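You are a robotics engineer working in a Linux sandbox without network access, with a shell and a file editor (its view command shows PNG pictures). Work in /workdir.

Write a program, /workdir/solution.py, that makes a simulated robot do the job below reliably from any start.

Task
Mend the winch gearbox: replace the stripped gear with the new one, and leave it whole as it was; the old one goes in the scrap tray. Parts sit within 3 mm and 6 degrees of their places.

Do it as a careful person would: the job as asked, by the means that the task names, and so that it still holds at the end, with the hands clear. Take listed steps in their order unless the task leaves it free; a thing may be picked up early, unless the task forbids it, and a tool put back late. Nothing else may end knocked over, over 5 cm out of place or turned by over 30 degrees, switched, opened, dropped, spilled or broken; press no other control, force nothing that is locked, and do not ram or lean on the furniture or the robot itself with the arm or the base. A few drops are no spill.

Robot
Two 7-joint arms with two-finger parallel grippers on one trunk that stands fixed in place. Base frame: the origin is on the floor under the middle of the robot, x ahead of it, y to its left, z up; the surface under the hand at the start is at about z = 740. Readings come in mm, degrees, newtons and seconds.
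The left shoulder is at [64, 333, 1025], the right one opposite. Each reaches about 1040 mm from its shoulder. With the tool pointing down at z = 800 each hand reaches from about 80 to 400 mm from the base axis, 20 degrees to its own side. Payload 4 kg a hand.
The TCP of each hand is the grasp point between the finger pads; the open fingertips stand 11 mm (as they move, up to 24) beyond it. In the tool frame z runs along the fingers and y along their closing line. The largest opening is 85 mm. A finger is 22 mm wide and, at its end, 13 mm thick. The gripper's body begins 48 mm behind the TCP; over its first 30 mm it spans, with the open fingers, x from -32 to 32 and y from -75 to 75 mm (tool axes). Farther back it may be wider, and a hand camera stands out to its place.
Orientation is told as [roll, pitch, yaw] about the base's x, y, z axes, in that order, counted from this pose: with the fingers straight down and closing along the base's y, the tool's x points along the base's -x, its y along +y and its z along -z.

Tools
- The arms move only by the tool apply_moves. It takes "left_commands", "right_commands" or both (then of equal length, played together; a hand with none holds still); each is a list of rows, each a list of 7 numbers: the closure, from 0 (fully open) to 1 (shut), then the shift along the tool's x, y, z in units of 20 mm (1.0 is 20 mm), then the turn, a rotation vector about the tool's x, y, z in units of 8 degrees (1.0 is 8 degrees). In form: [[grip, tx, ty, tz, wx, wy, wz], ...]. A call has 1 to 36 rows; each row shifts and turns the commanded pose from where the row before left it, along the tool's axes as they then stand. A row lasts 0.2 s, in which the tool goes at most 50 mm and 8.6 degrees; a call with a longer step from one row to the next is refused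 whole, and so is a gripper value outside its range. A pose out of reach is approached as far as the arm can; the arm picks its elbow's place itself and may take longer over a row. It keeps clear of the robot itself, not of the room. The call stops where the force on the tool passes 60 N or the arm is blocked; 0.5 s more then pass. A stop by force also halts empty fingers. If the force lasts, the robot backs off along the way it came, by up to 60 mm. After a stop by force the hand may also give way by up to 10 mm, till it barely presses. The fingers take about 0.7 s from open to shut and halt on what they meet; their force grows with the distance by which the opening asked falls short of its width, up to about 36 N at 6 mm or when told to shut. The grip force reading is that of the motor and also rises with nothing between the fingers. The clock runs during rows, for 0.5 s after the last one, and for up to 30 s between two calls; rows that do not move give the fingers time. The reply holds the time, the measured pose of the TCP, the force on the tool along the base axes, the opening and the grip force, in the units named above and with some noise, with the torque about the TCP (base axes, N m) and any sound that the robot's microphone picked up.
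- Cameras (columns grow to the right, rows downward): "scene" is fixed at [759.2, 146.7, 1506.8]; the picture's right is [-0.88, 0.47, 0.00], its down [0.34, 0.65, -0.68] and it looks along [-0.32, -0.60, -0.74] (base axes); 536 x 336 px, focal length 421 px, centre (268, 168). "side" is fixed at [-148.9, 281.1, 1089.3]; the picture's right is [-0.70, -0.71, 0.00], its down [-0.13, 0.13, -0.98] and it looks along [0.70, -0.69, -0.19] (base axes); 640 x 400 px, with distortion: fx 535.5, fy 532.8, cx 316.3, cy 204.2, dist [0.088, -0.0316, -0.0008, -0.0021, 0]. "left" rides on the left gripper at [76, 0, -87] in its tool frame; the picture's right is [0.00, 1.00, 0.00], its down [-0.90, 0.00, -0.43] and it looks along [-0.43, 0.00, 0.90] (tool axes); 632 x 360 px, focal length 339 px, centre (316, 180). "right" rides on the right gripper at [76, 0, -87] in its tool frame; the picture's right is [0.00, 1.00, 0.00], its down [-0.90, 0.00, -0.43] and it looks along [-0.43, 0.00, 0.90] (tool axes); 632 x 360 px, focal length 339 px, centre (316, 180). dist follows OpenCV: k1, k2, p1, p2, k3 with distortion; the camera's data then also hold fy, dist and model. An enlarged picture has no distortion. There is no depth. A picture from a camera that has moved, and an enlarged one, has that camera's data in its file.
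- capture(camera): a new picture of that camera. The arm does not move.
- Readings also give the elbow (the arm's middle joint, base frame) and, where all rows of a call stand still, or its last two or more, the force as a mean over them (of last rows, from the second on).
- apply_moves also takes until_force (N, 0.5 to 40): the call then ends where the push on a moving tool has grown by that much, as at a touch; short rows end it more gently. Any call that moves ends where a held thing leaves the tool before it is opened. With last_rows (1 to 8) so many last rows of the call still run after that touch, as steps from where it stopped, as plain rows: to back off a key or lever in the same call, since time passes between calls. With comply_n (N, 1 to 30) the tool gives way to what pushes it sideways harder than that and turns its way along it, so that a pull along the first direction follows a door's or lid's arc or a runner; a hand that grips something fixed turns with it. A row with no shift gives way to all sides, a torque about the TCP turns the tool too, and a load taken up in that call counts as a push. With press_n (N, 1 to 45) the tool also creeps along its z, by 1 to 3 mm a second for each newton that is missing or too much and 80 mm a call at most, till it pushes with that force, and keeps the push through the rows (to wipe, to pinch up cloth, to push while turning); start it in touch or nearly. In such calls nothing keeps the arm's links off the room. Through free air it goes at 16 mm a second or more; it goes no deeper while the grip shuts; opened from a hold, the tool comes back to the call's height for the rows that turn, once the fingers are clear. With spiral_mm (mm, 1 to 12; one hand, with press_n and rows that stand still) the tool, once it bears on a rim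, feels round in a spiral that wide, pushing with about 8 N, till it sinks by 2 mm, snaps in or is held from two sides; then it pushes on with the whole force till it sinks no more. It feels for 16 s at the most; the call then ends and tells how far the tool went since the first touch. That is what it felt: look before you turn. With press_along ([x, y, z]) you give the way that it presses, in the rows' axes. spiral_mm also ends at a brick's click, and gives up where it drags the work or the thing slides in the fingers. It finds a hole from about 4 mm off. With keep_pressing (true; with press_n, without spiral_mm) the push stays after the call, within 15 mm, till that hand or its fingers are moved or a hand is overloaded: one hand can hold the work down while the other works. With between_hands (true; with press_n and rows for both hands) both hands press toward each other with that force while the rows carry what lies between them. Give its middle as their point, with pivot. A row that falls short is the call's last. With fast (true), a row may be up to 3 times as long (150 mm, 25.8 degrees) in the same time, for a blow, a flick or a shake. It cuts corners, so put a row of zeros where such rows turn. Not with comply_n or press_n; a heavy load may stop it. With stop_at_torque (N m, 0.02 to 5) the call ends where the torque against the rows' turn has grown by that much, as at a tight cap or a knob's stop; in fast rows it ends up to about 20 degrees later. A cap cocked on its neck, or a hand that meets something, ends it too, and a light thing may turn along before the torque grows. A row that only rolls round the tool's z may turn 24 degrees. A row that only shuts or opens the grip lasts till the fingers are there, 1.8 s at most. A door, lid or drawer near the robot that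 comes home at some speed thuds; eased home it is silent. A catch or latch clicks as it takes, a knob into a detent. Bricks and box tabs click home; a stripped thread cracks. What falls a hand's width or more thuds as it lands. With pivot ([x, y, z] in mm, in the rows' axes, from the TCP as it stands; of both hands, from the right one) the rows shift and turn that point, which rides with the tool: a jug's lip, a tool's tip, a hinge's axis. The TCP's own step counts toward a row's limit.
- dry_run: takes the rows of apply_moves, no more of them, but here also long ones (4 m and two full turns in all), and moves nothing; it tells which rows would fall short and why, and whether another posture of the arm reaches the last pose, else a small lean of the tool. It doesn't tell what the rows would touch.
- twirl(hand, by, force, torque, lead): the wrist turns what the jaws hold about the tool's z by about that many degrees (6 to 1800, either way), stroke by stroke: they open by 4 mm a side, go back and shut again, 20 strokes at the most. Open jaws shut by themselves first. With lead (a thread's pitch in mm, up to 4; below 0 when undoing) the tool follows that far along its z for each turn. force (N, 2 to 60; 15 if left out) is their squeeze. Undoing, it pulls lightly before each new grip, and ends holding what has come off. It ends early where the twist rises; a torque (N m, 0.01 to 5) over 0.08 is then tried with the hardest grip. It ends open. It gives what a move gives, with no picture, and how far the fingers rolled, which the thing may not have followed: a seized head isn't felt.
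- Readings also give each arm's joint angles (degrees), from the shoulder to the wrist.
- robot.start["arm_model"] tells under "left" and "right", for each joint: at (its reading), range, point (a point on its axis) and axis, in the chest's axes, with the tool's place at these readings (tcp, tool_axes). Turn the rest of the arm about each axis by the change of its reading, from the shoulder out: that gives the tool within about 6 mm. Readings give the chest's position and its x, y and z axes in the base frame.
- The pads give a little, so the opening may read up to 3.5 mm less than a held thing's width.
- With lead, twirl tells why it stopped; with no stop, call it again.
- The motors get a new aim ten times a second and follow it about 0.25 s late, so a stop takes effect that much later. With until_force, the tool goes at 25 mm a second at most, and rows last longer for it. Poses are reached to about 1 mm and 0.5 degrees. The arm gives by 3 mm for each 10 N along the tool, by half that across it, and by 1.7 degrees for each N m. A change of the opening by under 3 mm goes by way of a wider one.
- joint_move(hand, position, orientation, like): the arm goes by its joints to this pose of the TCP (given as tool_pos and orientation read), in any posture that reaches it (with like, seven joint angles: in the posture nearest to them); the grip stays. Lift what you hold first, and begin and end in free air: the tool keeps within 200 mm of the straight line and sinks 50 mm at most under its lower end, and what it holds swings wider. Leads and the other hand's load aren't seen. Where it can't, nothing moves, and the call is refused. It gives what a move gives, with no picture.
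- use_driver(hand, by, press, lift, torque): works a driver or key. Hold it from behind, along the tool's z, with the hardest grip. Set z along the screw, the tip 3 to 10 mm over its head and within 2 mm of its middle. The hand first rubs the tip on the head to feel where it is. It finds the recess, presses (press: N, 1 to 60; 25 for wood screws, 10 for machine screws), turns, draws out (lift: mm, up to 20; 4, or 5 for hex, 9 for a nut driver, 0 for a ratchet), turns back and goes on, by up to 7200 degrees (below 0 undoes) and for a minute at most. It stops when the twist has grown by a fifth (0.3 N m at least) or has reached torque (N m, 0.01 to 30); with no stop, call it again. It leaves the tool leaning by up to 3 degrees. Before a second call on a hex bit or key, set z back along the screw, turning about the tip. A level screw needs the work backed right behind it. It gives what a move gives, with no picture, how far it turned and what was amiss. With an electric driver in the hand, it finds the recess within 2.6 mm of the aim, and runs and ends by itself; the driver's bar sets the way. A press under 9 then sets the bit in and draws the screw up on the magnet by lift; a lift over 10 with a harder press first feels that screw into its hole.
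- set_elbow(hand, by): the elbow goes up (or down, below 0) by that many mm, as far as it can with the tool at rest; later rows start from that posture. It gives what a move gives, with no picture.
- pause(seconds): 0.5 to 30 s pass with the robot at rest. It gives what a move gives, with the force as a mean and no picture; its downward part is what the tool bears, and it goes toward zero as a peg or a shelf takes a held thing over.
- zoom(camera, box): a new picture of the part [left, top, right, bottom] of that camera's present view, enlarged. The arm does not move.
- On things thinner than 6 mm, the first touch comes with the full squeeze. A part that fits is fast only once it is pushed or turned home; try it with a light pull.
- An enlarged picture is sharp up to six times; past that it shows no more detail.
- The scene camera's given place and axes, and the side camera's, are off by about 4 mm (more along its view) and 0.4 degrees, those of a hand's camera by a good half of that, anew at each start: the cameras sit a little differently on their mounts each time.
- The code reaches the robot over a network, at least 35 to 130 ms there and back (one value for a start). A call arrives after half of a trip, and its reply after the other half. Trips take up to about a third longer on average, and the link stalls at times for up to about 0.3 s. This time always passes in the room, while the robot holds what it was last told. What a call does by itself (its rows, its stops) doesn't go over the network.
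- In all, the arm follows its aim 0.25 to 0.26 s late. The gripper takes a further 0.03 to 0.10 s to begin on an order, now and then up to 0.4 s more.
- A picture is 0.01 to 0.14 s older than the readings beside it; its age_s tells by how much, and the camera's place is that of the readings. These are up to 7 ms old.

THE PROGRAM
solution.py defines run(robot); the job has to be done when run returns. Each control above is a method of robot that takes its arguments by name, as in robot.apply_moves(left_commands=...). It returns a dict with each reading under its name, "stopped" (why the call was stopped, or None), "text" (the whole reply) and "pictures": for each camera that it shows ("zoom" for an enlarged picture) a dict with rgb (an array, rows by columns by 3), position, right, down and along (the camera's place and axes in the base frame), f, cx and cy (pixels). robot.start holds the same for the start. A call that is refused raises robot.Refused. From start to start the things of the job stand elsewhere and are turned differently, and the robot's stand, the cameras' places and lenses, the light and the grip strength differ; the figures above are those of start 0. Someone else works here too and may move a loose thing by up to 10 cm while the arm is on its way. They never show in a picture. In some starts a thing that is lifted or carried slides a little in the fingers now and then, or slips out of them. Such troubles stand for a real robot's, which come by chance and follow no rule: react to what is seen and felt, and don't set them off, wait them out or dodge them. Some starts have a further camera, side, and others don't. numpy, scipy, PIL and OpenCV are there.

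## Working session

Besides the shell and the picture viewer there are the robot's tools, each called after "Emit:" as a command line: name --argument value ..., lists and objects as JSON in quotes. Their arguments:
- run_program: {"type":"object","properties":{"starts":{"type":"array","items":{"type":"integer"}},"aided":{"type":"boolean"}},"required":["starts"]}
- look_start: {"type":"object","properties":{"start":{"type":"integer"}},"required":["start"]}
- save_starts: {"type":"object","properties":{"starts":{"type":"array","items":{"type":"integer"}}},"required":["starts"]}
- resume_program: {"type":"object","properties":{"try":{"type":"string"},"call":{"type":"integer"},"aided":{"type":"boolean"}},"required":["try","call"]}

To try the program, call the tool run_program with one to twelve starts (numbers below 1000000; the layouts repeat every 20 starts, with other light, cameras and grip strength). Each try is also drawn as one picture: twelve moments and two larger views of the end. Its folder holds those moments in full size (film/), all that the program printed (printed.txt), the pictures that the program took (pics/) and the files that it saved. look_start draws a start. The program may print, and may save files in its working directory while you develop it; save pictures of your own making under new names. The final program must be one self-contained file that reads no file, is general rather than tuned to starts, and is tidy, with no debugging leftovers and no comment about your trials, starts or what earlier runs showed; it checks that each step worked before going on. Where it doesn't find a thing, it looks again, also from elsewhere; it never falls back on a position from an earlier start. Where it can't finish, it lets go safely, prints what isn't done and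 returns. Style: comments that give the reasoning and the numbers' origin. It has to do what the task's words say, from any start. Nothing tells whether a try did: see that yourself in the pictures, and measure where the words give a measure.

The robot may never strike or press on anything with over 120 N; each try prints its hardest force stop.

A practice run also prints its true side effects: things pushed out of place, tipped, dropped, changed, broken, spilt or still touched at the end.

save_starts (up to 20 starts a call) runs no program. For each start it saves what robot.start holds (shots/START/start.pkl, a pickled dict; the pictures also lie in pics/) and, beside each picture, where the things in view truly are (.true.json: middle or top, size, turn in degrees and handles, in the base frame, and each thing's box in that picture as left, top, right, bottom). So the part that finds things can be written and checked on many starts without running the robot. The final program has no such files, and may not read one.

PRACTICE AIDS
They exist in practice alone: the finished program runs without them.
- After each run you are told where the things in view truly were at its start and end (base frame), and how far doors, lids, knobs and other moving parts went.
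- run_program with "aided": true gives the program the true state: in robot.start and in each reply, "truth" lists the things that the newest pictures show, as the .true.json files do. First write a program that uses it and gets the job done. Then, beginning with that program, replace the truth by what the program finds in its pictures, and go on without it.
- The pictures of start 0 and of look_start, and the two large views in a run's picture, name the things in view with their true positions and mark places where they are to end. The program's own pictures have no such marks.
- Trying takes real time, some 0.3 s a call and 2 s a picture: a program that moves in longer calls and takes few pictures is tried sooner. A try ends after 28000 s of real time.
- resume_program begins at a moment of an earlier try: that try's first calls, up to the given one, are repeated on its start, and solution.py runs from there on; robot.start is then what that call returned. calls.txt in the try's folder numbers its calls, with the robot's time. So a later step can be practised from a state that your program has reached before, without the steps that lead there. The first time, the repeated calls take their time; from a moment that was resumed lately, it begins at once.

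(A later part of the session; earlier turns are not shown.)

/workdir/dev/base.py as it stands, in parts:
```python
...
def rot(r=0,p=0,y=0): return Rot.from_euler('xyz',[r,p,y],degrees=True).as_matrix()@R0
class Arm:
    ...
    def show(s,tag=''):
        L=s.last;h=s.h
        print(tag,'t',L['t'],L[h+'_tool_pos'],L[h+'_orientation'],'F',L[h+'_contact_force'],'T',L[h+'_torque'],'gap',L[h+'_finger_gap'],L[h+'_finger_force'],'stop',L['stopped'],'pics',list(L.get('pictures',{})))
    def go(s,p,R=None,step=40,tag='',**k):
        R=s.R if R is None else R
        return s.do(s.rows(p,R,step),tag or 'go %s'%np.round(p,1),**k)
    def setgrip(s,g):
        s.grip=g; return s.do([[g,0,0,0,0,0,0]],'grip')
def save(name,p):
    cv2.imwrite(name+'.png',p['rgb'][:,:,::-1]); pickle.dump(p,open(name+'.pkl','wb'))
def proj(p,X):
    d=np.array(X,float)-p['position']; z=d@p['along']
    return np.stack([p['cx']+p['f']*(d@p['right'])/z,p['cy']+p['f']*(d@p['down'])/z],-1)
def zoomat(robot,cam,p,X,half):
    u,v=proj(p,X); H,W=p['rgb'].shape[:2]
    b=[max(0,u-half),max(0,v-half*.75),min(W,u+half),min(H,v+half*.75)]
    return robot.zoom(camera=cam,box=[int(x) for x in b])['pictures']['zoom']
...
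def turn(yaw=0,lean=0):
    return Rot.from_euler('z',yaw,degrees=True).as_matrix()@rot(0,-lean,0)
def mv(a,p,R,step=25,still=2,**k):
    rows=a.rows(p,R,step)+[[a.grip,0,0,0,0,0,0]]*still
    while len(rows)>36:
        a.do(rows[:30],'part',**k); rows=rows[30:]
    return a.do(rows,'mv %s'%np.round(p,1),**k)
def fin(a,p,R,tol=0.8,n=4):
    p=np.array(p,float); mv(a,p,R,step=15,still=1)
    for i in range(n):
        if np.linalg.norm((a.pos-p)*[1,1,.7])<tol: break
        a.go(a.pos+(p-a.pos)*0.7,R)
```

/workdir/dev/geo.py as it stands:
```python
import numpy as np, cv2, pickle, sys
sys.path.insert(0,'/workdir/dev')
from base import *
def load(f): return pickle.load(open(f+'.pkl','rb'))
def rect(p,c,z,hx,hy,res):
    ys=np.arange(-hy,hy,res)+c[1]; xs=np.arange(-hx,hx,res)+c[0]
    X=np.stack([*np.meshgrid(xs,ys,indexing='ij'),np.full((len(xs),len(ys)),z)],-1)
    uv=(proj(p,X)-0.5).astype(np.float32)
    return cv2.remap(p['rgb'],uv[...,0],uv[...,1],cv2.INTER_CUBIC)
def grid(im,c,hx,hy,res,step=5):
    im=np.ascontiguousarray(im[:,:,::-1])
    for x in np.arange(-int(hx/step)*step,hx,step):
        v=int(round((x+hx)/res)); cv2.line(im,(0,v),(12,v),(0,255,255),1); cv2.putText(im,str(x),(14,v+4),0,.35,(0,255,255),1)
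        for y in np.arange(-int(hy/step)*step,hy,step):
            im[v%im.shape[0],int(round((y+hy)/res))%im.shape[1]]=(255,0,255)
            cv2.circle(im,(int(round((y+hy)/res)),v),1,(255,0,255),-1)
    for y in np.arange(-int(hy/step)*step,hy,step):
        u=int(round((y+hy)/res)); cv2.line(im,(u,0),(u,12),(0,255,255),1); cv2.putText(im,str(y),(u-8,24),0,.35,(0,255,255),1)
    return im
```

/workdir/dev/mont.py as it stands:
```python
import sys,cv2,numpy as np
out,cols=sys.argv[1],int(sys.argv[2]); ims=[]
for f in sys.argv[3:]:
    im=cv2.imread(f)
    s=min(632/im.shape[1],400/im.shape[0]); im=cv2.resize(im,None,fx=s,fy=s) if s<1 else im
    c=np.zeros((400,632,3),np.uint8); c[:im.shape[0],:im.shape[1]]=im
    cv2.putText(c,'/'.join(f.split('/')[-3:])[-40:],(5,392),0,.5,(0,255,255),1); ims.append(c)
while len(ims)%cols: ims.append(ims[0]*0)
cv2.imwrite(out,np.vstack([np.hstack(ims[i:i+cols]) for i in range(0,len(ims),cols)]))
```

View /tmp/m.png

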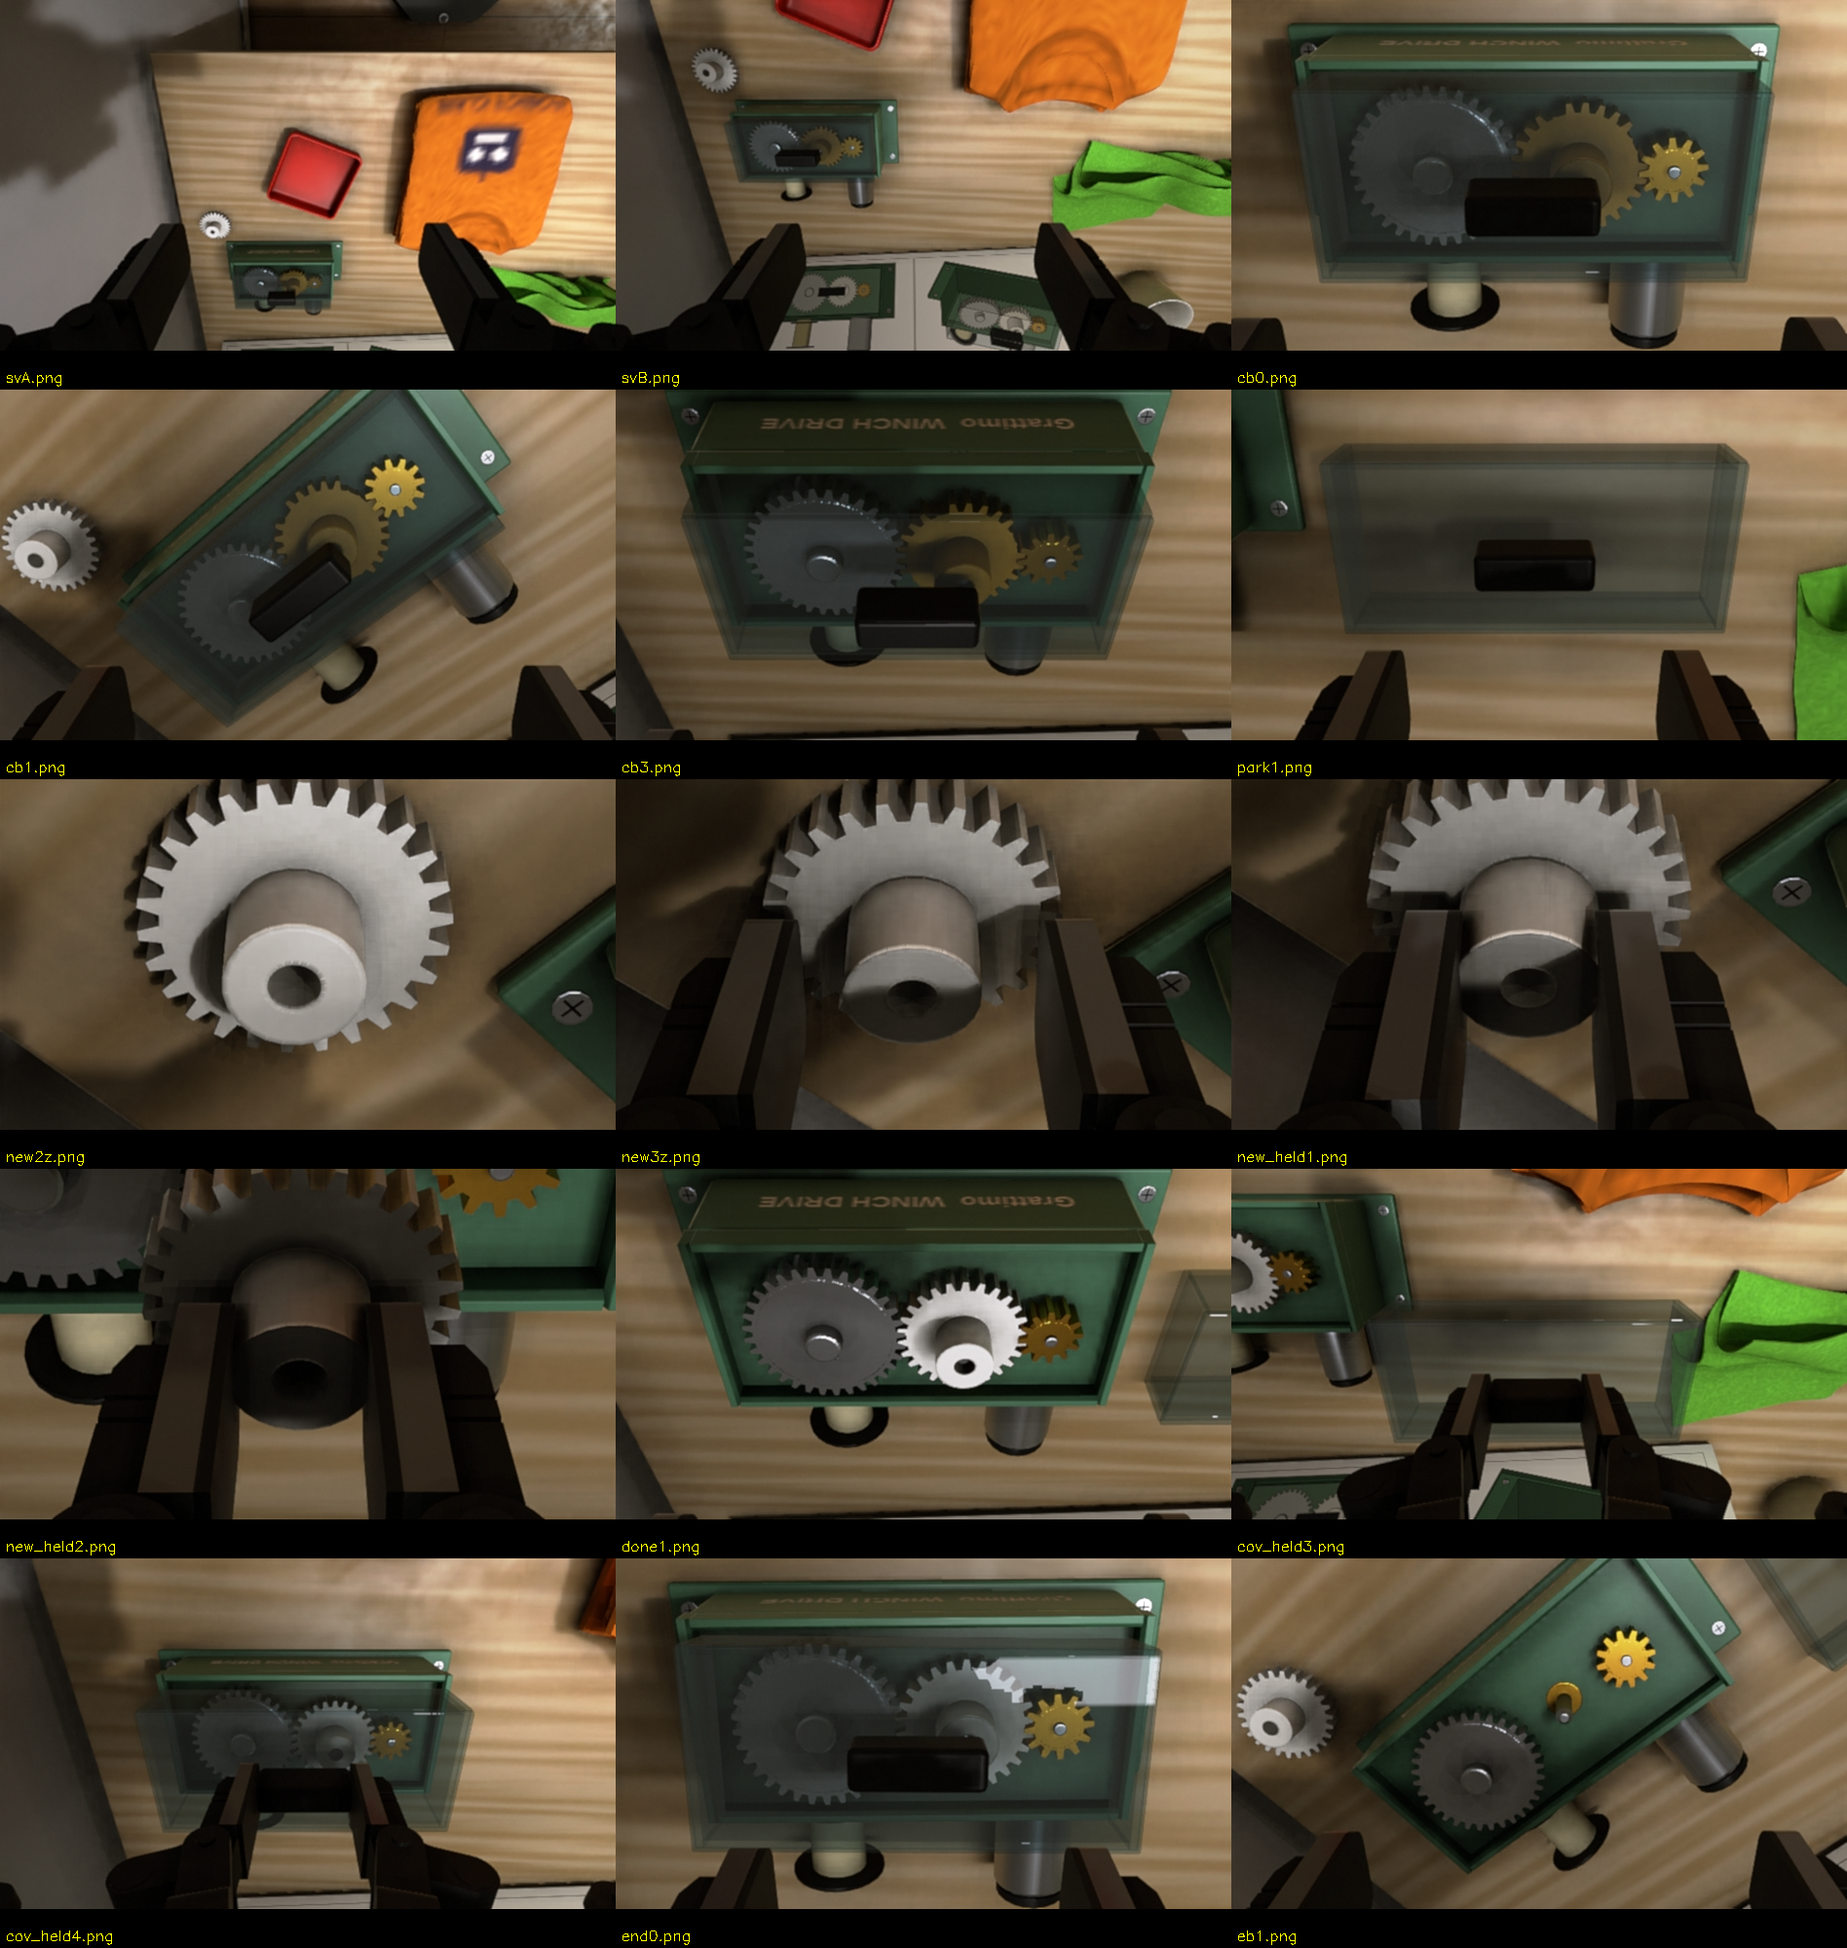

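```bash
cd /workdir; cat > /tmp/a.py <<'E'
import sys; sys.path.insert(0,'/workdir/dev')
from geo import *
from scipy.optimize import minimize
def polar(p,c,z,rs,n=1440):
    th=np.arange(n)*2*np.pi/n
    X=np.stack([c[0]+rs[:,None]*np.cos(th),c[1]+rs[:,None]*np.sin(th),np.full((len(rs),n),z)],-1)
    uv=(proj(p,X)-0.5).astype(np.float32)
    return cv2.remap(p['rgb'].astype(np.float32).mean(2),uv[...,0],uv[...,1],cv2.INTER_LINEAR)
outs=[]
for f,c,z,r in [('runs/005_start0/e_topz',(537,-471.5),787,25.3),('runs/005_start0/e_topz2',(537.2,-397),787,9.8),('runs/002_start0/z4',(375.2,-359),748,18),('runs/005_start0/topz2',(537,-427),787,18)]:
    p=load(f); rs=np.linspace(r-1,r+1,5)
    F=np.abs(np.fft.rfft(polar(p,c,z,rs).mean(0))); N=8+np.argmax(F[8:60]); 
    best=None
    for N_ in range(N-2,N+3):
        o=minimize(lambda q:-np.abs(np.fft.rfft(polar(p,q,z,rs).mean(0))[N_]),c,method='Nelder-Mead',options=dict(initial_simplex=np.array(c)+[[0,0],[.5,0],[0,.5]]))
        if best is None or o.fun<best[0]: best=(o.fun,N_,o.x)
    _,N,c=best; print(f,N,c)
    rs=np.arange(r-4,r+4,.025); P=polar(p,c,z,rs,N*200); ph=np.angle(np.fft.rfft(P[120:200].mean(0))[N])
    T=P.reshape(len(rs),N,200).mean(1); T=np.roll(T,int(100+ph/2/np.pi*200),1); T=(T-T.min())/(T.max()-T.min())
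    prof=T[:,90:110].mean(1); g=np.gradient(prof); print(' tip',rs[np.argmin(g)], 'root',rs[np.argmin(np.gradient(T[:,:10].mean(1)))])
    for rr in np.arange(r-1.2,r+1.3,.6):
        row=T[int((rr-rs[0])/.025)]; g=np.gradient(cv2.GaussianBlur(row[None],(0,0),2)[0]); print('   r %.2f half %.2f mm'%(rr,(np.argmin(g)-np.argmax(g))/2/200*2*np.pi/N*rr))
    outs.append(np.tile(T,2)[::-1]*255)
cv2.imwrite('/tmp/m.png',np.hstack(outs))
# pixel convention
a=load('runs/005_start0/e1'); b=load('runs/005_start0/e1z')
c=(538,-428)
A=rect(a,c,787,14,26,.1).astype(np.float32).mean(2); B=rect(b,c,787,14,26,.1).astype(np.float32).mean(2)
B=cv2.GaussianBlur(B,(0,0),4); M=np.eye(2,3,dtype=np.float32); print(cv2.findTransformECC(A,B,M,cv2.MOTION_TRANSLATION)[1])
E
python3 /tmp/a.py
```

```text
runs/005_start0/e_topz 32 [ 537.11985529 -471.6321696 ]
 tip 26.74999999999969 root 23.699999999999864
   r 24.10 half 1.49 mm
   r 24.70 half 1.39 mm
   r 25.30 half 1.23 mm
   r 25.90 half 1.09 mm
   r 26.50 half 0.96 mm
runs/005_start0/e_topz2 12 [ 536.89586321 -397.22373067]
 tip 10.850000000000072 root 7.800000000000029
   r 8.60 half 1.19 mm
   r 9.20 half 1.13 mm
   r 9.80 half 1.04 mm
   r 10.40 half 0.95 mm
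   r 11.00 half 0.89 mm
runs/002_start0/z4 23 [ 370.89438593 -357.84081214]
 tip 18.675000000000068 root 21.350000000000104
   r 16.80 half 1.02 mm
   r 17.40 half 1.16 mm
   r 18.00 half 1.34 mm
   r 18.60 half 1.18 mm
   r 19.20 half 0.98 mm
runs/005_start0/topz2 24 [ 535.18444356 -426.75761033]
 tip 19.625000000000078 root 16.75000000000004
   r 16.80 half 1.34 mm
   r 17.40 half 1.24 mm
   r 18.00 half 1.14 mm
   r 18.60 half 1.05 mm
   r 19.20 half 0.89 mm
[[ 1.          0.         -0.43930545]
 [ 0.          1.         -1.166886  ]][ WARN:0@28.250] global loadsave.cpp:1063 imwrite_ Unsupported depth image for selected encoder is fallbacked to CV_8U.
```

View /tmp/m.png

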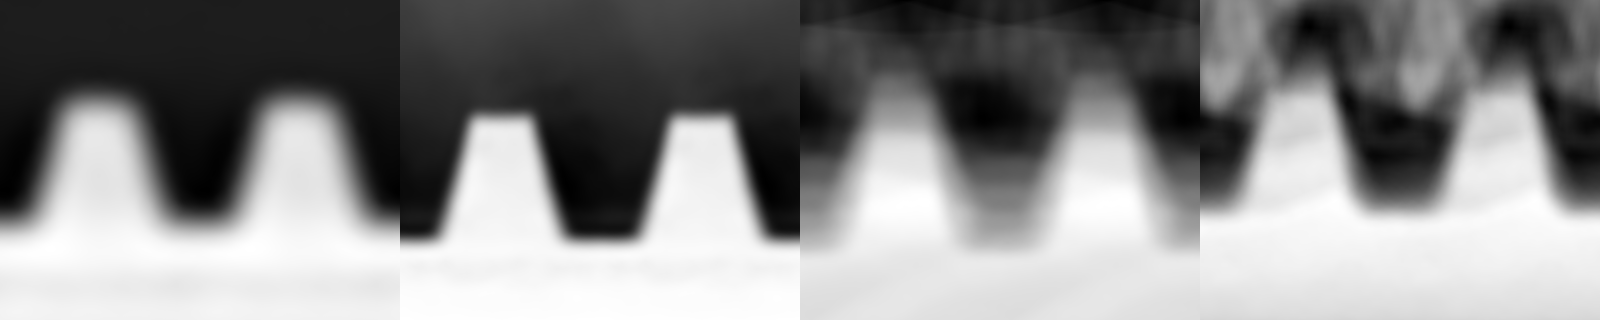

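```bash
cd /workdir; cp solution.py dev/collect1.py; sed -n 55,80p runs/008_start14/calls.txt | tr '\n' ';'; ls runs/008_start14/pics | tr '\n' ' '
```

```text
55 65.9 s apply_moves;56 67.9 s apply_moves;57 69.0 s apply_moves;58 69.1 s capture;59 71.5 s apply_moves;60 71.6 s zoom;61 73.8 s apply_moves;62 73.8 s zoom;63 77.2 s apply_moves;64 77.3 s zoom;65 79.6 s apply_moves;66 79.7 s zoom;67 81.3 s apply_moves;68 81.3 s capture;69 81.4 s zoom;70 83.8 s apply_moves;71 83.9 s zoom;72 85.5 s apply_moves;73 86.2 s apply_moves;74 87.0 s apply_moves;75 87.0 s zoom;76 88.2 s apply_moves;77 89.8 s apply_moves;78 89.8 s zoom;79 91.7 s apply_moves;80 93.8 s apply_moves;000_left.json 000_left.png 000_right.json 000_right.png 000_scene.json 000_scene.png 000_side.json 000_side.png 004_right.json 004_right.png 005_zoom.json 005_zoom.png 007_right.json 007_right.png 010_zoom.json 010_zoom.png 012_zoom.json 012_zoom.png 015_zoom.json 015_zoom.png 017_zoom.json 017_zoom.png 019_zoom.json 019_zoom.png 024_right.json 024_right.png 028_right.json 028_right.png 030_right.json 030_right.png 036_zoom.json 036_zoom.png 039_right.json 039_right.png 041_zoom.json 041_zoom.png 043_zoom.json 043_zoom.png 046_zoom.json 046_zoom.png 048_zoom.json 048_zoom.png 050_zoom.json 050_zoom.png 059_zoom.json 059_zoom.png 061_right.json 061_right.png 062_zoom.json 062_zoom.png 069_right.json 069_right.png 072_zoom.json 072_zoom.png 074_zoom.json 074_zoom.png 077_zoom.json 077_zoom.png 079_zoom.json 079_zoom.png 081_right.json 081_right.png 082_zoom.json 082_zoom.png 085_zoom.json 085_zoom.png 089_zoom.json 089_zoom.png 093_zoom.json 093_zoom.png 096_zoom.json 096_zoom.png 097_zoom.json 097_zoom.png 119_zoom.json 119_zoom.png 122_zoom.json 122_zoom.png 124_right.json 124_right.png 130_right.json 130_right.png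 133_right.json 133_right.png 138_zoom.json 138_zoom.png 
```

```bash
cd /workdir; cat dev/base.py > solution.py; cat >> solution.py <<'E'
def run(robot):
    a=Arm(robot); a.grip=0.62
    def side(n): save(n,robot.zoom(camera='side',box=[int(v) for v in (c[0]-55,c[1]-50,c[0]+55,c[1]+20)])['pictures']['zoom'])
    ps=pickle.load(open('/workdir/shots/14/start.pkl','rb'))['pictures']['side'] if False else robot.capture(camera='side')['pictures']['side']
    c=proj(ps,[473,-536,760])
    a.show('now'); a.last=robot.pause(seconds=1); a.show('pause'); side('a')
    a.setgrip(1.0); a.last=robot.pause(seconds=1); a.show('pause'); side('b')
    save('sc',zoomat(robot,'scene',robot.capture(camera='scene')['pictures']['scene'],[473,-536,790],50))
    a.setgrip(0.62); mv(a,[473,-536,850],a.R)
    for g in [0.8,0.62,0.38]:
        a.grip=g; mv(a,[600,-280,850],rot()); mv(a,[600,-280,775],rot())
        a.go([600,-280,755],rot(),step=1,until_force=3,tag='table'); mv(a,[600,-280,850],rot())
E
sed -i 's/\[600,-280/[650,-330/g' solution.py
```

```text
(no output)
```

Emit:
resume_program --try "008_start14" --call 75 --aided true

```text
start 14: the program ran to its end; ended at 121 s after 22 calls; force stops 0; side effects: none; picture: runs/009_start14/film.png
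truly, at the start (base frame, mm): new gear middle [473.0, -536.0, 751.0], turned 170.0 degrees; gearbox cover middle [538.0, -442.0, 800.0], turned -90.0 degrees; stripped gear middle [538.0, -428.0, 790.0], turned -90.0 degrees; scrap tray top [394.0, -402.0, 744.0], turned -112.0 degrees; microfiber cloth middle [594.0, -54.0, 759.0]; folded orange t-shirt middle [405.0, -202.0, 771.0], turned -89.0 degrees; scrap tray middle [394.0, -402.0, 751.0], turned -112.0 degrees; folded orange t-shirt middle [408.0, -198.0, 750.0], turned -91.0 degrees; scrap cup middle [758.0, -38.0, 770.0], turned -100.0 degrees; gearbox leaflet middle [795.0, -338.0, 873.0], turned -87.0 degrees
truly, at the end (base frame, mm): new gear middle [474.0, -536.0, 751.0], turned 164.0 degrees; gearbox cover middle [573.0, -276.0, 762.0], turned -90.0 degrees; stripped gear middle [394.0, -402.0, 755.0], turned -90.0 degrees; scrap tray top [394.0, -402.0, 744.0], turned -112.0 degrees; gearbox leaflet middle [795.0, -338.0, 873.0], turned -87.0 degrees; scrap tray middle [394.0, -402.0, 751.0], turned -112.0 degrees; folded orange t-shirt middle [405.0, -202.0, 771.0], turned -89.0 degrees; microfiber cloth middle [594.0, -54.0, 759.0]; folded orange t-shirt middle [408.0, -198.0, 750.0], turned -91.0 degrees; scrap cup middle [758.0, -38.0, 770.0], turned -100.0 degrees
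 91.1 [474.6, -536.6, 778.7] [0.1, -12.0, -45.0] F [-0.1, 1.1, 6.5] T [0.06, -0.02, 0.0] gap 17.1 29.9 stop None pics []
grip t 92.7 [474.4, -536.6, 778.7] [0.1, -12.0, -45.0] F [-0.2, -0.1, -0.6] T [0.02, 0.0, -0.02] gap 32.2 0.0 stop None pics []
mv [ 473 -536  850] t 94.3 [473.3, -534.6, 847.3] [-0.3, -12.1, -44.9] F [-0.1, 0.1, 0.3] T [-0.03, 0.03, -0.02] gap 32.2 0.0 stop None pics []
mv [ 650 -330  850] t 97.5 [647.9, -332.6, 850.8] [0.3, 0.0, -0.3] F [0.1, 0.1, -0.2] T [0.01, 0.01, -0.03] gap 17.2 0.1 stop None pics []
mv [ 650 -330  775] t 99.2 [650.8, -330.2, 773.3] [-0.1, -0.1, 0.2] F [-0.6, 0.7, 0.0] T [-0.01, 0.0, -0.02] gap 17.2 0.2 stop None pics []
table t 102.6 [652.1, -329.7, 764.3] [-0.1, -0.1, 0.2] F [0.7, -0.5, 1.0] T [0.0, 0.01, 0.01] gap 17.2 0.0 stop stopped in row 14 (right hand): the force on the tool changed by as much as was asked; the commanded pose now lies on the row's line, as far along as the tool got pics []
mv [ 650 -330  850] t 104.3 [651.0, -328.4, 850.8] [0.1, 0.2, -0.3] F [-0.1, -0.2, 0.6] T [0.04, 0.0, -0.02] gap 17.2 0.0 stop None pics []
mv [ 650 -330  850] t 105.5 [649.6, -330.6, 849.0] [0.1, 0.2, 0.2] F [0.0, -0.7, -0.1] T [0.03, 0.0, 0.02] gap 32.4 0.1 stop None pics []
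mv [ 650 -330  775] t 107.0 [649.1, -330.3, 772.0] [0.0, -0.2, 0.2] F [1.0, 0.3, -0.4] T [-0.01, -0.01, -0.01] gap 32.4 0.1 stop None pics []
table t 110.5 [649.0, -331.1, 763.3] [0.0, -0.2, -0.3] F [0.0, 0.6, 1.4] T [0.01, -0.01, 0.02] gap 32.4 0.1 stop stopped in row 15 (right hand): the force on the tool changed by as much as was asked; the commanded pose now lies on the row's line, as far along as the tool got pics []
mv [ 650 -330  850] t 112.3 [649.0, -331.2, 849.0] [-0.3, 0.0, 0.1] F [-1.3, -0.5, -0.3] T [0.01, -0.04, 0.0] gap 32.4 0.0 stop None pics []
mv [ 650 -330  850] t 113.4 [650.8, -329.4, 850.3] [0.1, 0.3, 0.1] F [1.0, 0.2, 0.5] T [0.02, 0.01, -0.02] gap 53.0 0.0 stop None pics []
mv [ 650 -330  775] t 115.2 [650.8, -329.3, 776.2] [0.0, -0.3, 0.1] F [0.3, 0.3, -0.5] T [-0.01, 0.02, 0.0] gap 53.0 0.0 stop None pics []
table t 119.6 [651.2, -329.3, 760.3] [0.0, -0.2, 0.1] F [0.1, -0.6, 0.0] T [-0.01, 0.01, 0.0] gap 53.0 0.3 stop stopped in row 19 (right hand): the force on the tool changed by as much as was asked; the commanded pose now lies on the row's line, as far along as the tool got pics []
mv [ 650 -330  850] t 121.3 [650.0, -330.0, 848.7] [0.2, 0.4, 0.0] F [-0.1, -0.2, -0.4] T [0.01, -0.01, 0.0] gap 53.0 0.0 stop None pics []
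```

```bash
cd /workdir/runs/009*; grep -v ^mv printed.txt | cut -c1-170; python3 ../../dev/mont.py /tmp/m.png 3 a.png b.png sc.png
```

```text
now t 86.7 [473.3, -537.0, 776.4] [0.0, -11.8, -45.1] F [-0.2, 0.3, -0.2] T [0.01, -0.01, 0.01] gap 32.4 0.8 stop None pics ['zoom']
pause t 88.3 [473.3, -537.0, 776.4] [0.0, -11.8, -45.1] F [0.4, 0.2, -0.3] T [0.01, -0.04, 0.0] gap 32.4 0.5 stop None pics []
grip t 89.6 [474.6, -536.6, 778.7] [0.1, -12.0, -45.0] F [-0.8, 1.3, 7.0] T [0.08, -0.09, -0.04] gap 17.1 30.1 stop None pics []
pause t 91.1 [474.6, -536.6, 778.7] [0.1, -12.0, -45.0] F [-0.1, 1.1, 6.5] T [0.06, -0.02, 0.0] gap 17.1 29.9 stop None pics []
grip t 92.7 [474.4, -536.6, 778.7] [0.1, -12.0, -45.0] F [-0.2, -0.1, -0.6] T [0.02, 0.0, -0.02] gap 32.2 0.0 stop None pics []
table t 102.6 [652.1, -329.7, 764.3] [-0.1, -0.1, 0.2] F [0.7, -0.5, 1.0] T [0.0, 0.01, 0.01] gap 17.2 0.0 stop stopped in row 14 (right hand): the force on the tool chan
table t 110.5 [649.0, -331.1, 763.3] [0.0, -0.2, -0.3] F [0.0, 0.6, 1.4] T [0.01, -0.01, 0.02] gap 32.4 0.1 stop stopped in row 15 (right hand): the force on the tool cha
table t 119.6 [651.2, -329.3, 760.3] [0.0, -0.2, 0.1] F [0.1, -0.6, 0.0] T [-0.01, 0.01, 0.0] gap 53.0 0.3 stop stopped in row 19 (right hand): the force on the tool chan
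```

View /tmp/m.png

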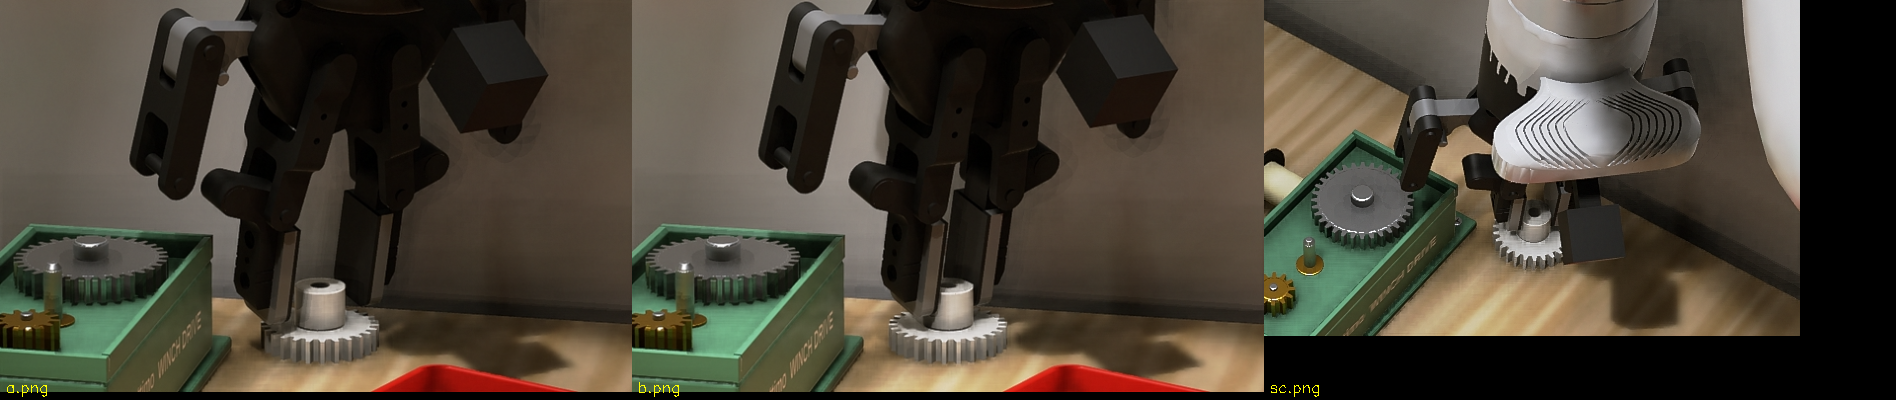

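```bash
cd /workdir; cat dev/base.py > solution.py; cat >> solution.py <<'E'
def run(robot):
    a=Arm(robot); a.grip=0.62; sh=a.show; quiet=lambda t='':None
    N=np.array([376,-360,740.])
    for lean,dx in [(0,0),(12,0),(12,-3.7)]:
        R=turn(0,lean); a.show=quiet
        a.grip=0.62; mv(a,N+[dx,0,70],R); fin(a,N+[dx,0,42],R); a.show=sh
        a.go(N+[dx,0,25],R,step=1,until_force=3,tag='disc lean %d'%lean)
        for h in [35,36.5,38,40]:
            a.show=quiet; fin(a,N+[dx,0,h],R); sh('  at')
            a.setgrip(1.0); a.last=robot.pause(seconds=0.5); sh('  shut'); a.setgrip(0.62)
E
```

```text
(no output)
```

Emit:
run_program --starts '[0]' --aided true

```text
start 0: the program ran to its end; ended at 81 s after 73 calls; force stops 0; side effects: none; picture: runs/010_start0/film.png
truly, at the start (base frame, mm): new gear middle [376.0, -360.0, 751.0], turned 163.0 degrees; gearbox cover middle [538.0, -442.0, 800.0], turned -90.0 degrees; stripped gear middle [538.0, -428.0, 790.0], turned -90.0 degrees; scrap tray top [353.0, -489.0, 744.0], turned 45.0 degrees; folded orange t-shirt middle [405.0, -202.0, 771.0], turned -89.0 degrees; microfiber cloth middle [594.0, -54.0, 759.0]; scrap tray middle [353.0, -489.0, 751.0], turned 45.0 degrees; folded orange t-shirt middle [408.0, -198.0, 750.0], turned -91.0 degrees; scrap cup middle [758.0, -38.0, 770.0], turned -100.0 degrees
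truly, at the end (base frame, mm): new gear middle [376.0, -360.0, 751.0], turned 158.0 degrees; gearbox cover middle [538.0, -442.0, 800.0], turned -90.0 degrees; stripped gear middle [538.0, -428.0, 790.0], turned -90.0 degrees; scrap tray top [353.0, -489.0, 744.0], turned 45.0 degrees; scrap tray middle [353.0, -489.0, 751.0], turned 45.0 degrees; folded orange t-shirt middle [405.0, -202.0, 771.0], turned -89.0 degrees; folded orange t-shirt middle [408.0, -198.0, 750.0], turned -91.0 degrees; microfiber cloth middle [594.0, -54.0, 759.0]; gearbox leaflet middle [786.0, -339.0, 873.0], turned -89.0 degrees; scrap cup middle [758.0, -38.0, 770.0], turned -100.0 degrees
 row 11 (right hand): the force on the tool changed by as much as was asked; the commanded pose now lies on the row's line, as far along as the tool got pics []
  at t 37.8 [375.7, -359.7, 775.4] [-0.2, -12.0, 0.0] F [-0.5, 0.1, -0.7] T [-0.02, 0.02, 0.02] gap 32.9 0.1 stop None pics []
  shut t 40.0 [375.7, -359.7, 775.5] [-0.2, -12.0, 0.4] F [0.0, -0.7, 1.0] T [0.02, -0.05, -0.01] gap 16.5 35.7 stop None pics []
  at t 42.6 [375.9, -359.7, 776.5] [-0.2, -12.0, -0.1] F [0.1, -0.2, -0.7] T [-0.01, -0.01, 0.0] gap 32.7 0.0 stop None pics []
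  shut t 44.8 [376.1, -359.8, 776.7] [-0.2, -12.0, -0.1] F [-0.7, 0.0, 0.1] T [0.01, 0.01, -0.01] gap 16.7 35.8 stop None pics []
  at t 46.8 [375.7, -359.8, 777.9] [0.1, -11.5, -0.1] F [0.1, 0.2, 0.1] T [0.04, 0.05, 0.01] gap 32.9 0.0 stop None pics []
  shut t 49.0 [375.8, -359.9, 777.9] [0.1, -11.6, -0.1] F [-0.1, 0.3, -1.3] T [-0.02, 0.02, 0.02] gap 17.0 35.3 stop None pics []
  at t 51.8 [376.2, -359.4, 780.3] [-0.2, -12.0, 0.4] F [0.0, -0.1, -0.5] T [-0.02, -0.04, 0.02] gap 33.2 0.0 stop None pics []
  shut t 54.0 [376.2, -359.5, 780.5] [-0.2, -12.0, 0.5] F [0.7, -0.2, 0.9] T [-0.02, 0.01, 0.01] gap 16.8 35.7 stop None pics []
disc lean 12 t 62.3 [371.2, -361.1, 772.2] [0.2, -12.0, -0.1] F [-0.2, -0.7, 0.2] T [0.03, 0.0, -0.04] gap 32.8 0.0 stop stopped in row 14 (right hand): the force on the tool changed by as much as was asked; the commanded pose now lies on the row's line, as far along as the tool got pics []
  at t 65.5 [371.8, -360.3, 775.4] [0.1, -12.0, -0.1] F [-0.5, 0.1, 0.8] T [-0.01, -0.02, -0.02] gap 32.8 0.0 stop None pics []
  shut t 67.7 [372.1, -360.3, 774.9] [0.1, -12.0, -0.1] F [0.4, 0.5, 0.6] T [0.0, 0.07, 0.0] gap 16.7 35.8 stop None pics []
  at t 69.6 [372.2, -360.2, 775.8] [0.1, -12.0, -0.1] F [-0.5, -0.5, -0.4] T [0.02, -0.01, -0.01] gap 32.5 0.1 stop None pics []
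  shut t 71.8 [372.3, -360.1, 775.9] [-0.3, -11.8, 0.0] F [0.7, -0.1, 0.4] T [0.01, -0.01, 0.02] gap 16.8 35.9 stop None pics []
  at t 73.7 [371.9, -360.6, 777.7] [0.1, -12.1, -0.1] F [0.0, -0.9, 1.4] T [0.05, -0.02, 0.01] gap 32.6 0.1 stop None pics []
  shut t 75.9 [371.9, -360.6, 778.0] [0.1, -12.1, -0.1] F [-0.4, -0.1, 1.1] T [0.04, -0.03, 0.0] gap 16.9 35.6 stop None pics []
  at t 77.8 [372.5, -359.8, 779.9] [0.1, -12.1, -0.1] F [-0.2, 0.2, 0.6] T [-0.02, -0.01, 0.01] gap 33.0 0.1 stop None pics []
  shut t 80.0 [372.5, -359.9, 780.1] [0.1, -12.1, 0.4] F [-0.6, 0.1, 0.2] T [-0.02, 0.01, 0.03] gap 16.3 35.9 stop None pics []
```

```bash
cd /workdir/runs/010*; cut -c1-140 printed.txt
```

```text
disc lean 0 t 10.9 [375.9, -359.5, 771.2] [0.0, 0.0, -0.1] F [-0.3, 0.4, 0.4] T [0.01, 0.0, 0.0] gap 32.6 0.6 stop stopped in row 14 (right 
  at t 12.6 [375.7, -360.6, 775.4] [0.0, 0.0, 0.0] F [-0.1, -0.8, 0.6] T [0.0, 0.0, 0.02] gap 32.6 0.1 stop None pics []
  shut t 14.8 [375.9, -360.6, 775.6] [0.0, 0.0, 0.0] F [0.0, -0.5, 0.2] T [0.01, 0.02, -0.01] gap 16.9 36.0 stop None pics []
  at t 16.7 [376.4, -359.7, 775.8] [0.0, 0.0, -0.1] F [-0.9, -0.4, -0.1] T [-0.02, 0.05, 0.05] gap 32.9 0.0 stop None pics []
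  shut t 18.9 [376.4, -359.7, 775.8] [0.0, 0.0, -0.1] F [0.6, -0.3, -0.1] T [0.0, 0.02, 0.03] gap 16.7 35.9 stop None pics []
  at t 20.8 [375.9, -360.0, 777.3] [0.0, -0.1, -0.1] F [0.5, -0.2, -0.3] T [0.02, 0.01, -0.01] gap 32.8 0.1 stop None pics []
  shut t 23.0 [375.9, -360.0, 777.3] [0.0, -0.1, 0.0] F [0.5, 0.0, 0.8] T [-0.02, 0.0, 0.01] gap 16.9 35.4 stop None pics []
  at t 25.7 [376.5, -359.6, 779.5] [0.0, -0.1, -0.1] F [0.6, 0.3, -1.3] T [0.01, 0.01, 0.0] gap 32.9 0.1 stop None pics []
  shut t 28.3 [375.8, -358.9, 779.5] [0.0, -0.1, 0.0] F [0.0, 0.6, -0.4] T [0.02, 0.0, 0.01] gap 16.9 36.2 stop None pics []
disc lean 12 t 35.3 [375.3, -362.7, 772.9] [0.0, -12.3, 0.0] F [0.0, -1.1, -0.2] T [-0.01, 0.04, -0.04] gap 32.9 0.0 stop stopped in row 11 
  at t 37.8 [375.7, -359.7, 775.4] [-0.2, -12.0, 0.0] F [-0.5, 0.1, -0.7] T [-0.02, 0.02, 0.02] gap 32.9 0.1 stop None pics []
  shut t 40.0 [375.7, -359.7, 775.5] [-0.2, -12.0, 0.4] F [0.0, -0.7, 1.0] T [0.02, -0.05, -0.01] gap 16.5 35.7 stop None pics []
  at t 42.6 [375.9, -359.7, 776.5] [-0.2, -12.0, -0.1] F [0.1, -0.2, -0.7] T [-0.01, -0.01, 0.0] gap 32.7 0.0 stop None pics []
  shut t 44.8 [376.1, -359.8, 776.7] [-0.2, -12.0, -0.1] F [-0.7, 0.0, 0.1] T [0.01, 0.01, -0.01] gap 16.7 35.8 stop None pics []
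  at t 46.8 [375.7, -359.8, 777.9] [0.1, -11.5, -0.1] F [0.1, 0.2, 0.1] T [0.04, 0.05, 0.01] gap 32.9 0.0 stop None pics []
  shut t 49.0 [375.8, -359.9, 777.9] [0.1, -11.6, -0.1] F [-0.1, 0.3, -1.3] T [-0.02, 0.02, 0.02] gap 17.0 35.3 stop None pics []
  at t 51.8 [376.2, -359.4, 780.3] [-0.2, -12.0, 0.4] F [0.0, -0.1, -0.5] T [-0.02, -0.04, 0.02] gap 33.2 0.0 stop None pics []
  shut t 54.0 [376.2, -359.5, 780.5] [-0.2, -12.0, 0.5] F [0.7, -0.2, 0.9] T [-0.02, 0.01, 0.01] gap 16.8 35.7 stop None pics []
disc lean 12 t 62.3 [371.2, -361.1, 772.2] [0.2, -12.0, -0.1] F [-0.2, -0.7, 0.2] T [0.03, 0.0, -0.04] gap 32.8 0.0 stop stopped in row 14 (
  at t 65.5 [371.8, -360.3, 775.4] [0.1, -12.0, -0.1] F [-0.5, 0.1, 0.8] T [-0.01, -0.02, -0.02] gap 32.8 0.0 stop None pics []
  shut t 67.7 [372.1, -360.3, 774.9] [0.1, -12.0, -0.1] F [0.4, 0.5, 0.6] T [0.0, 0.07, 0.0] gap 16.7 35.8 stop None pics []
  at t 69.6 [372.2, -360.2, 775.8] [0.1, -12.0, -0.1] F [-0.5, -0.5, -0.4] T [0.02, -0.01, -0.01] gap 32.5 0.1 stop None pics []
  shut t 71.8 [372.3, -360.1, 775.9] [-0.3, -11.8, 0.0] F [0.7, -0.1, 0.4] T [0.01, -0.01, 0.02] gap 16.8 35.9 stop None pics []
  at t 73.7 [371.9, -360.6, 777.7] [0.1, -12.1, -0.1] F [0.0, -0.9, 1.4] T [0.05, -0.02, 0.01] gap 32.6 0.1 stop None pics []
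  shut t 75.9 [371.9, -360.6, 778.0] [0.1, -12.1, -0.1] F [-0.4, -0.1, 1.1] T [0.04, -0.03, 0.0] gap 16.9 35.6 stop None pics []
  at t 77.8 [372.5, -359.8, 779.9] [0.1, -12.1, -0.1] F [-0.2, 0.2, 0.6] T [-0.02, -0.01, 0.01] gap 33.0 0.1 stop None pics []
  shut t 80.0 [372.5, -359.9, 780.1] [0.1, -12.1, 0.4] F [-0.6, 0.1, 0.2] T [-0.02, 0.01, 0.03] gap 16.3 35.9 stop None pics []
```

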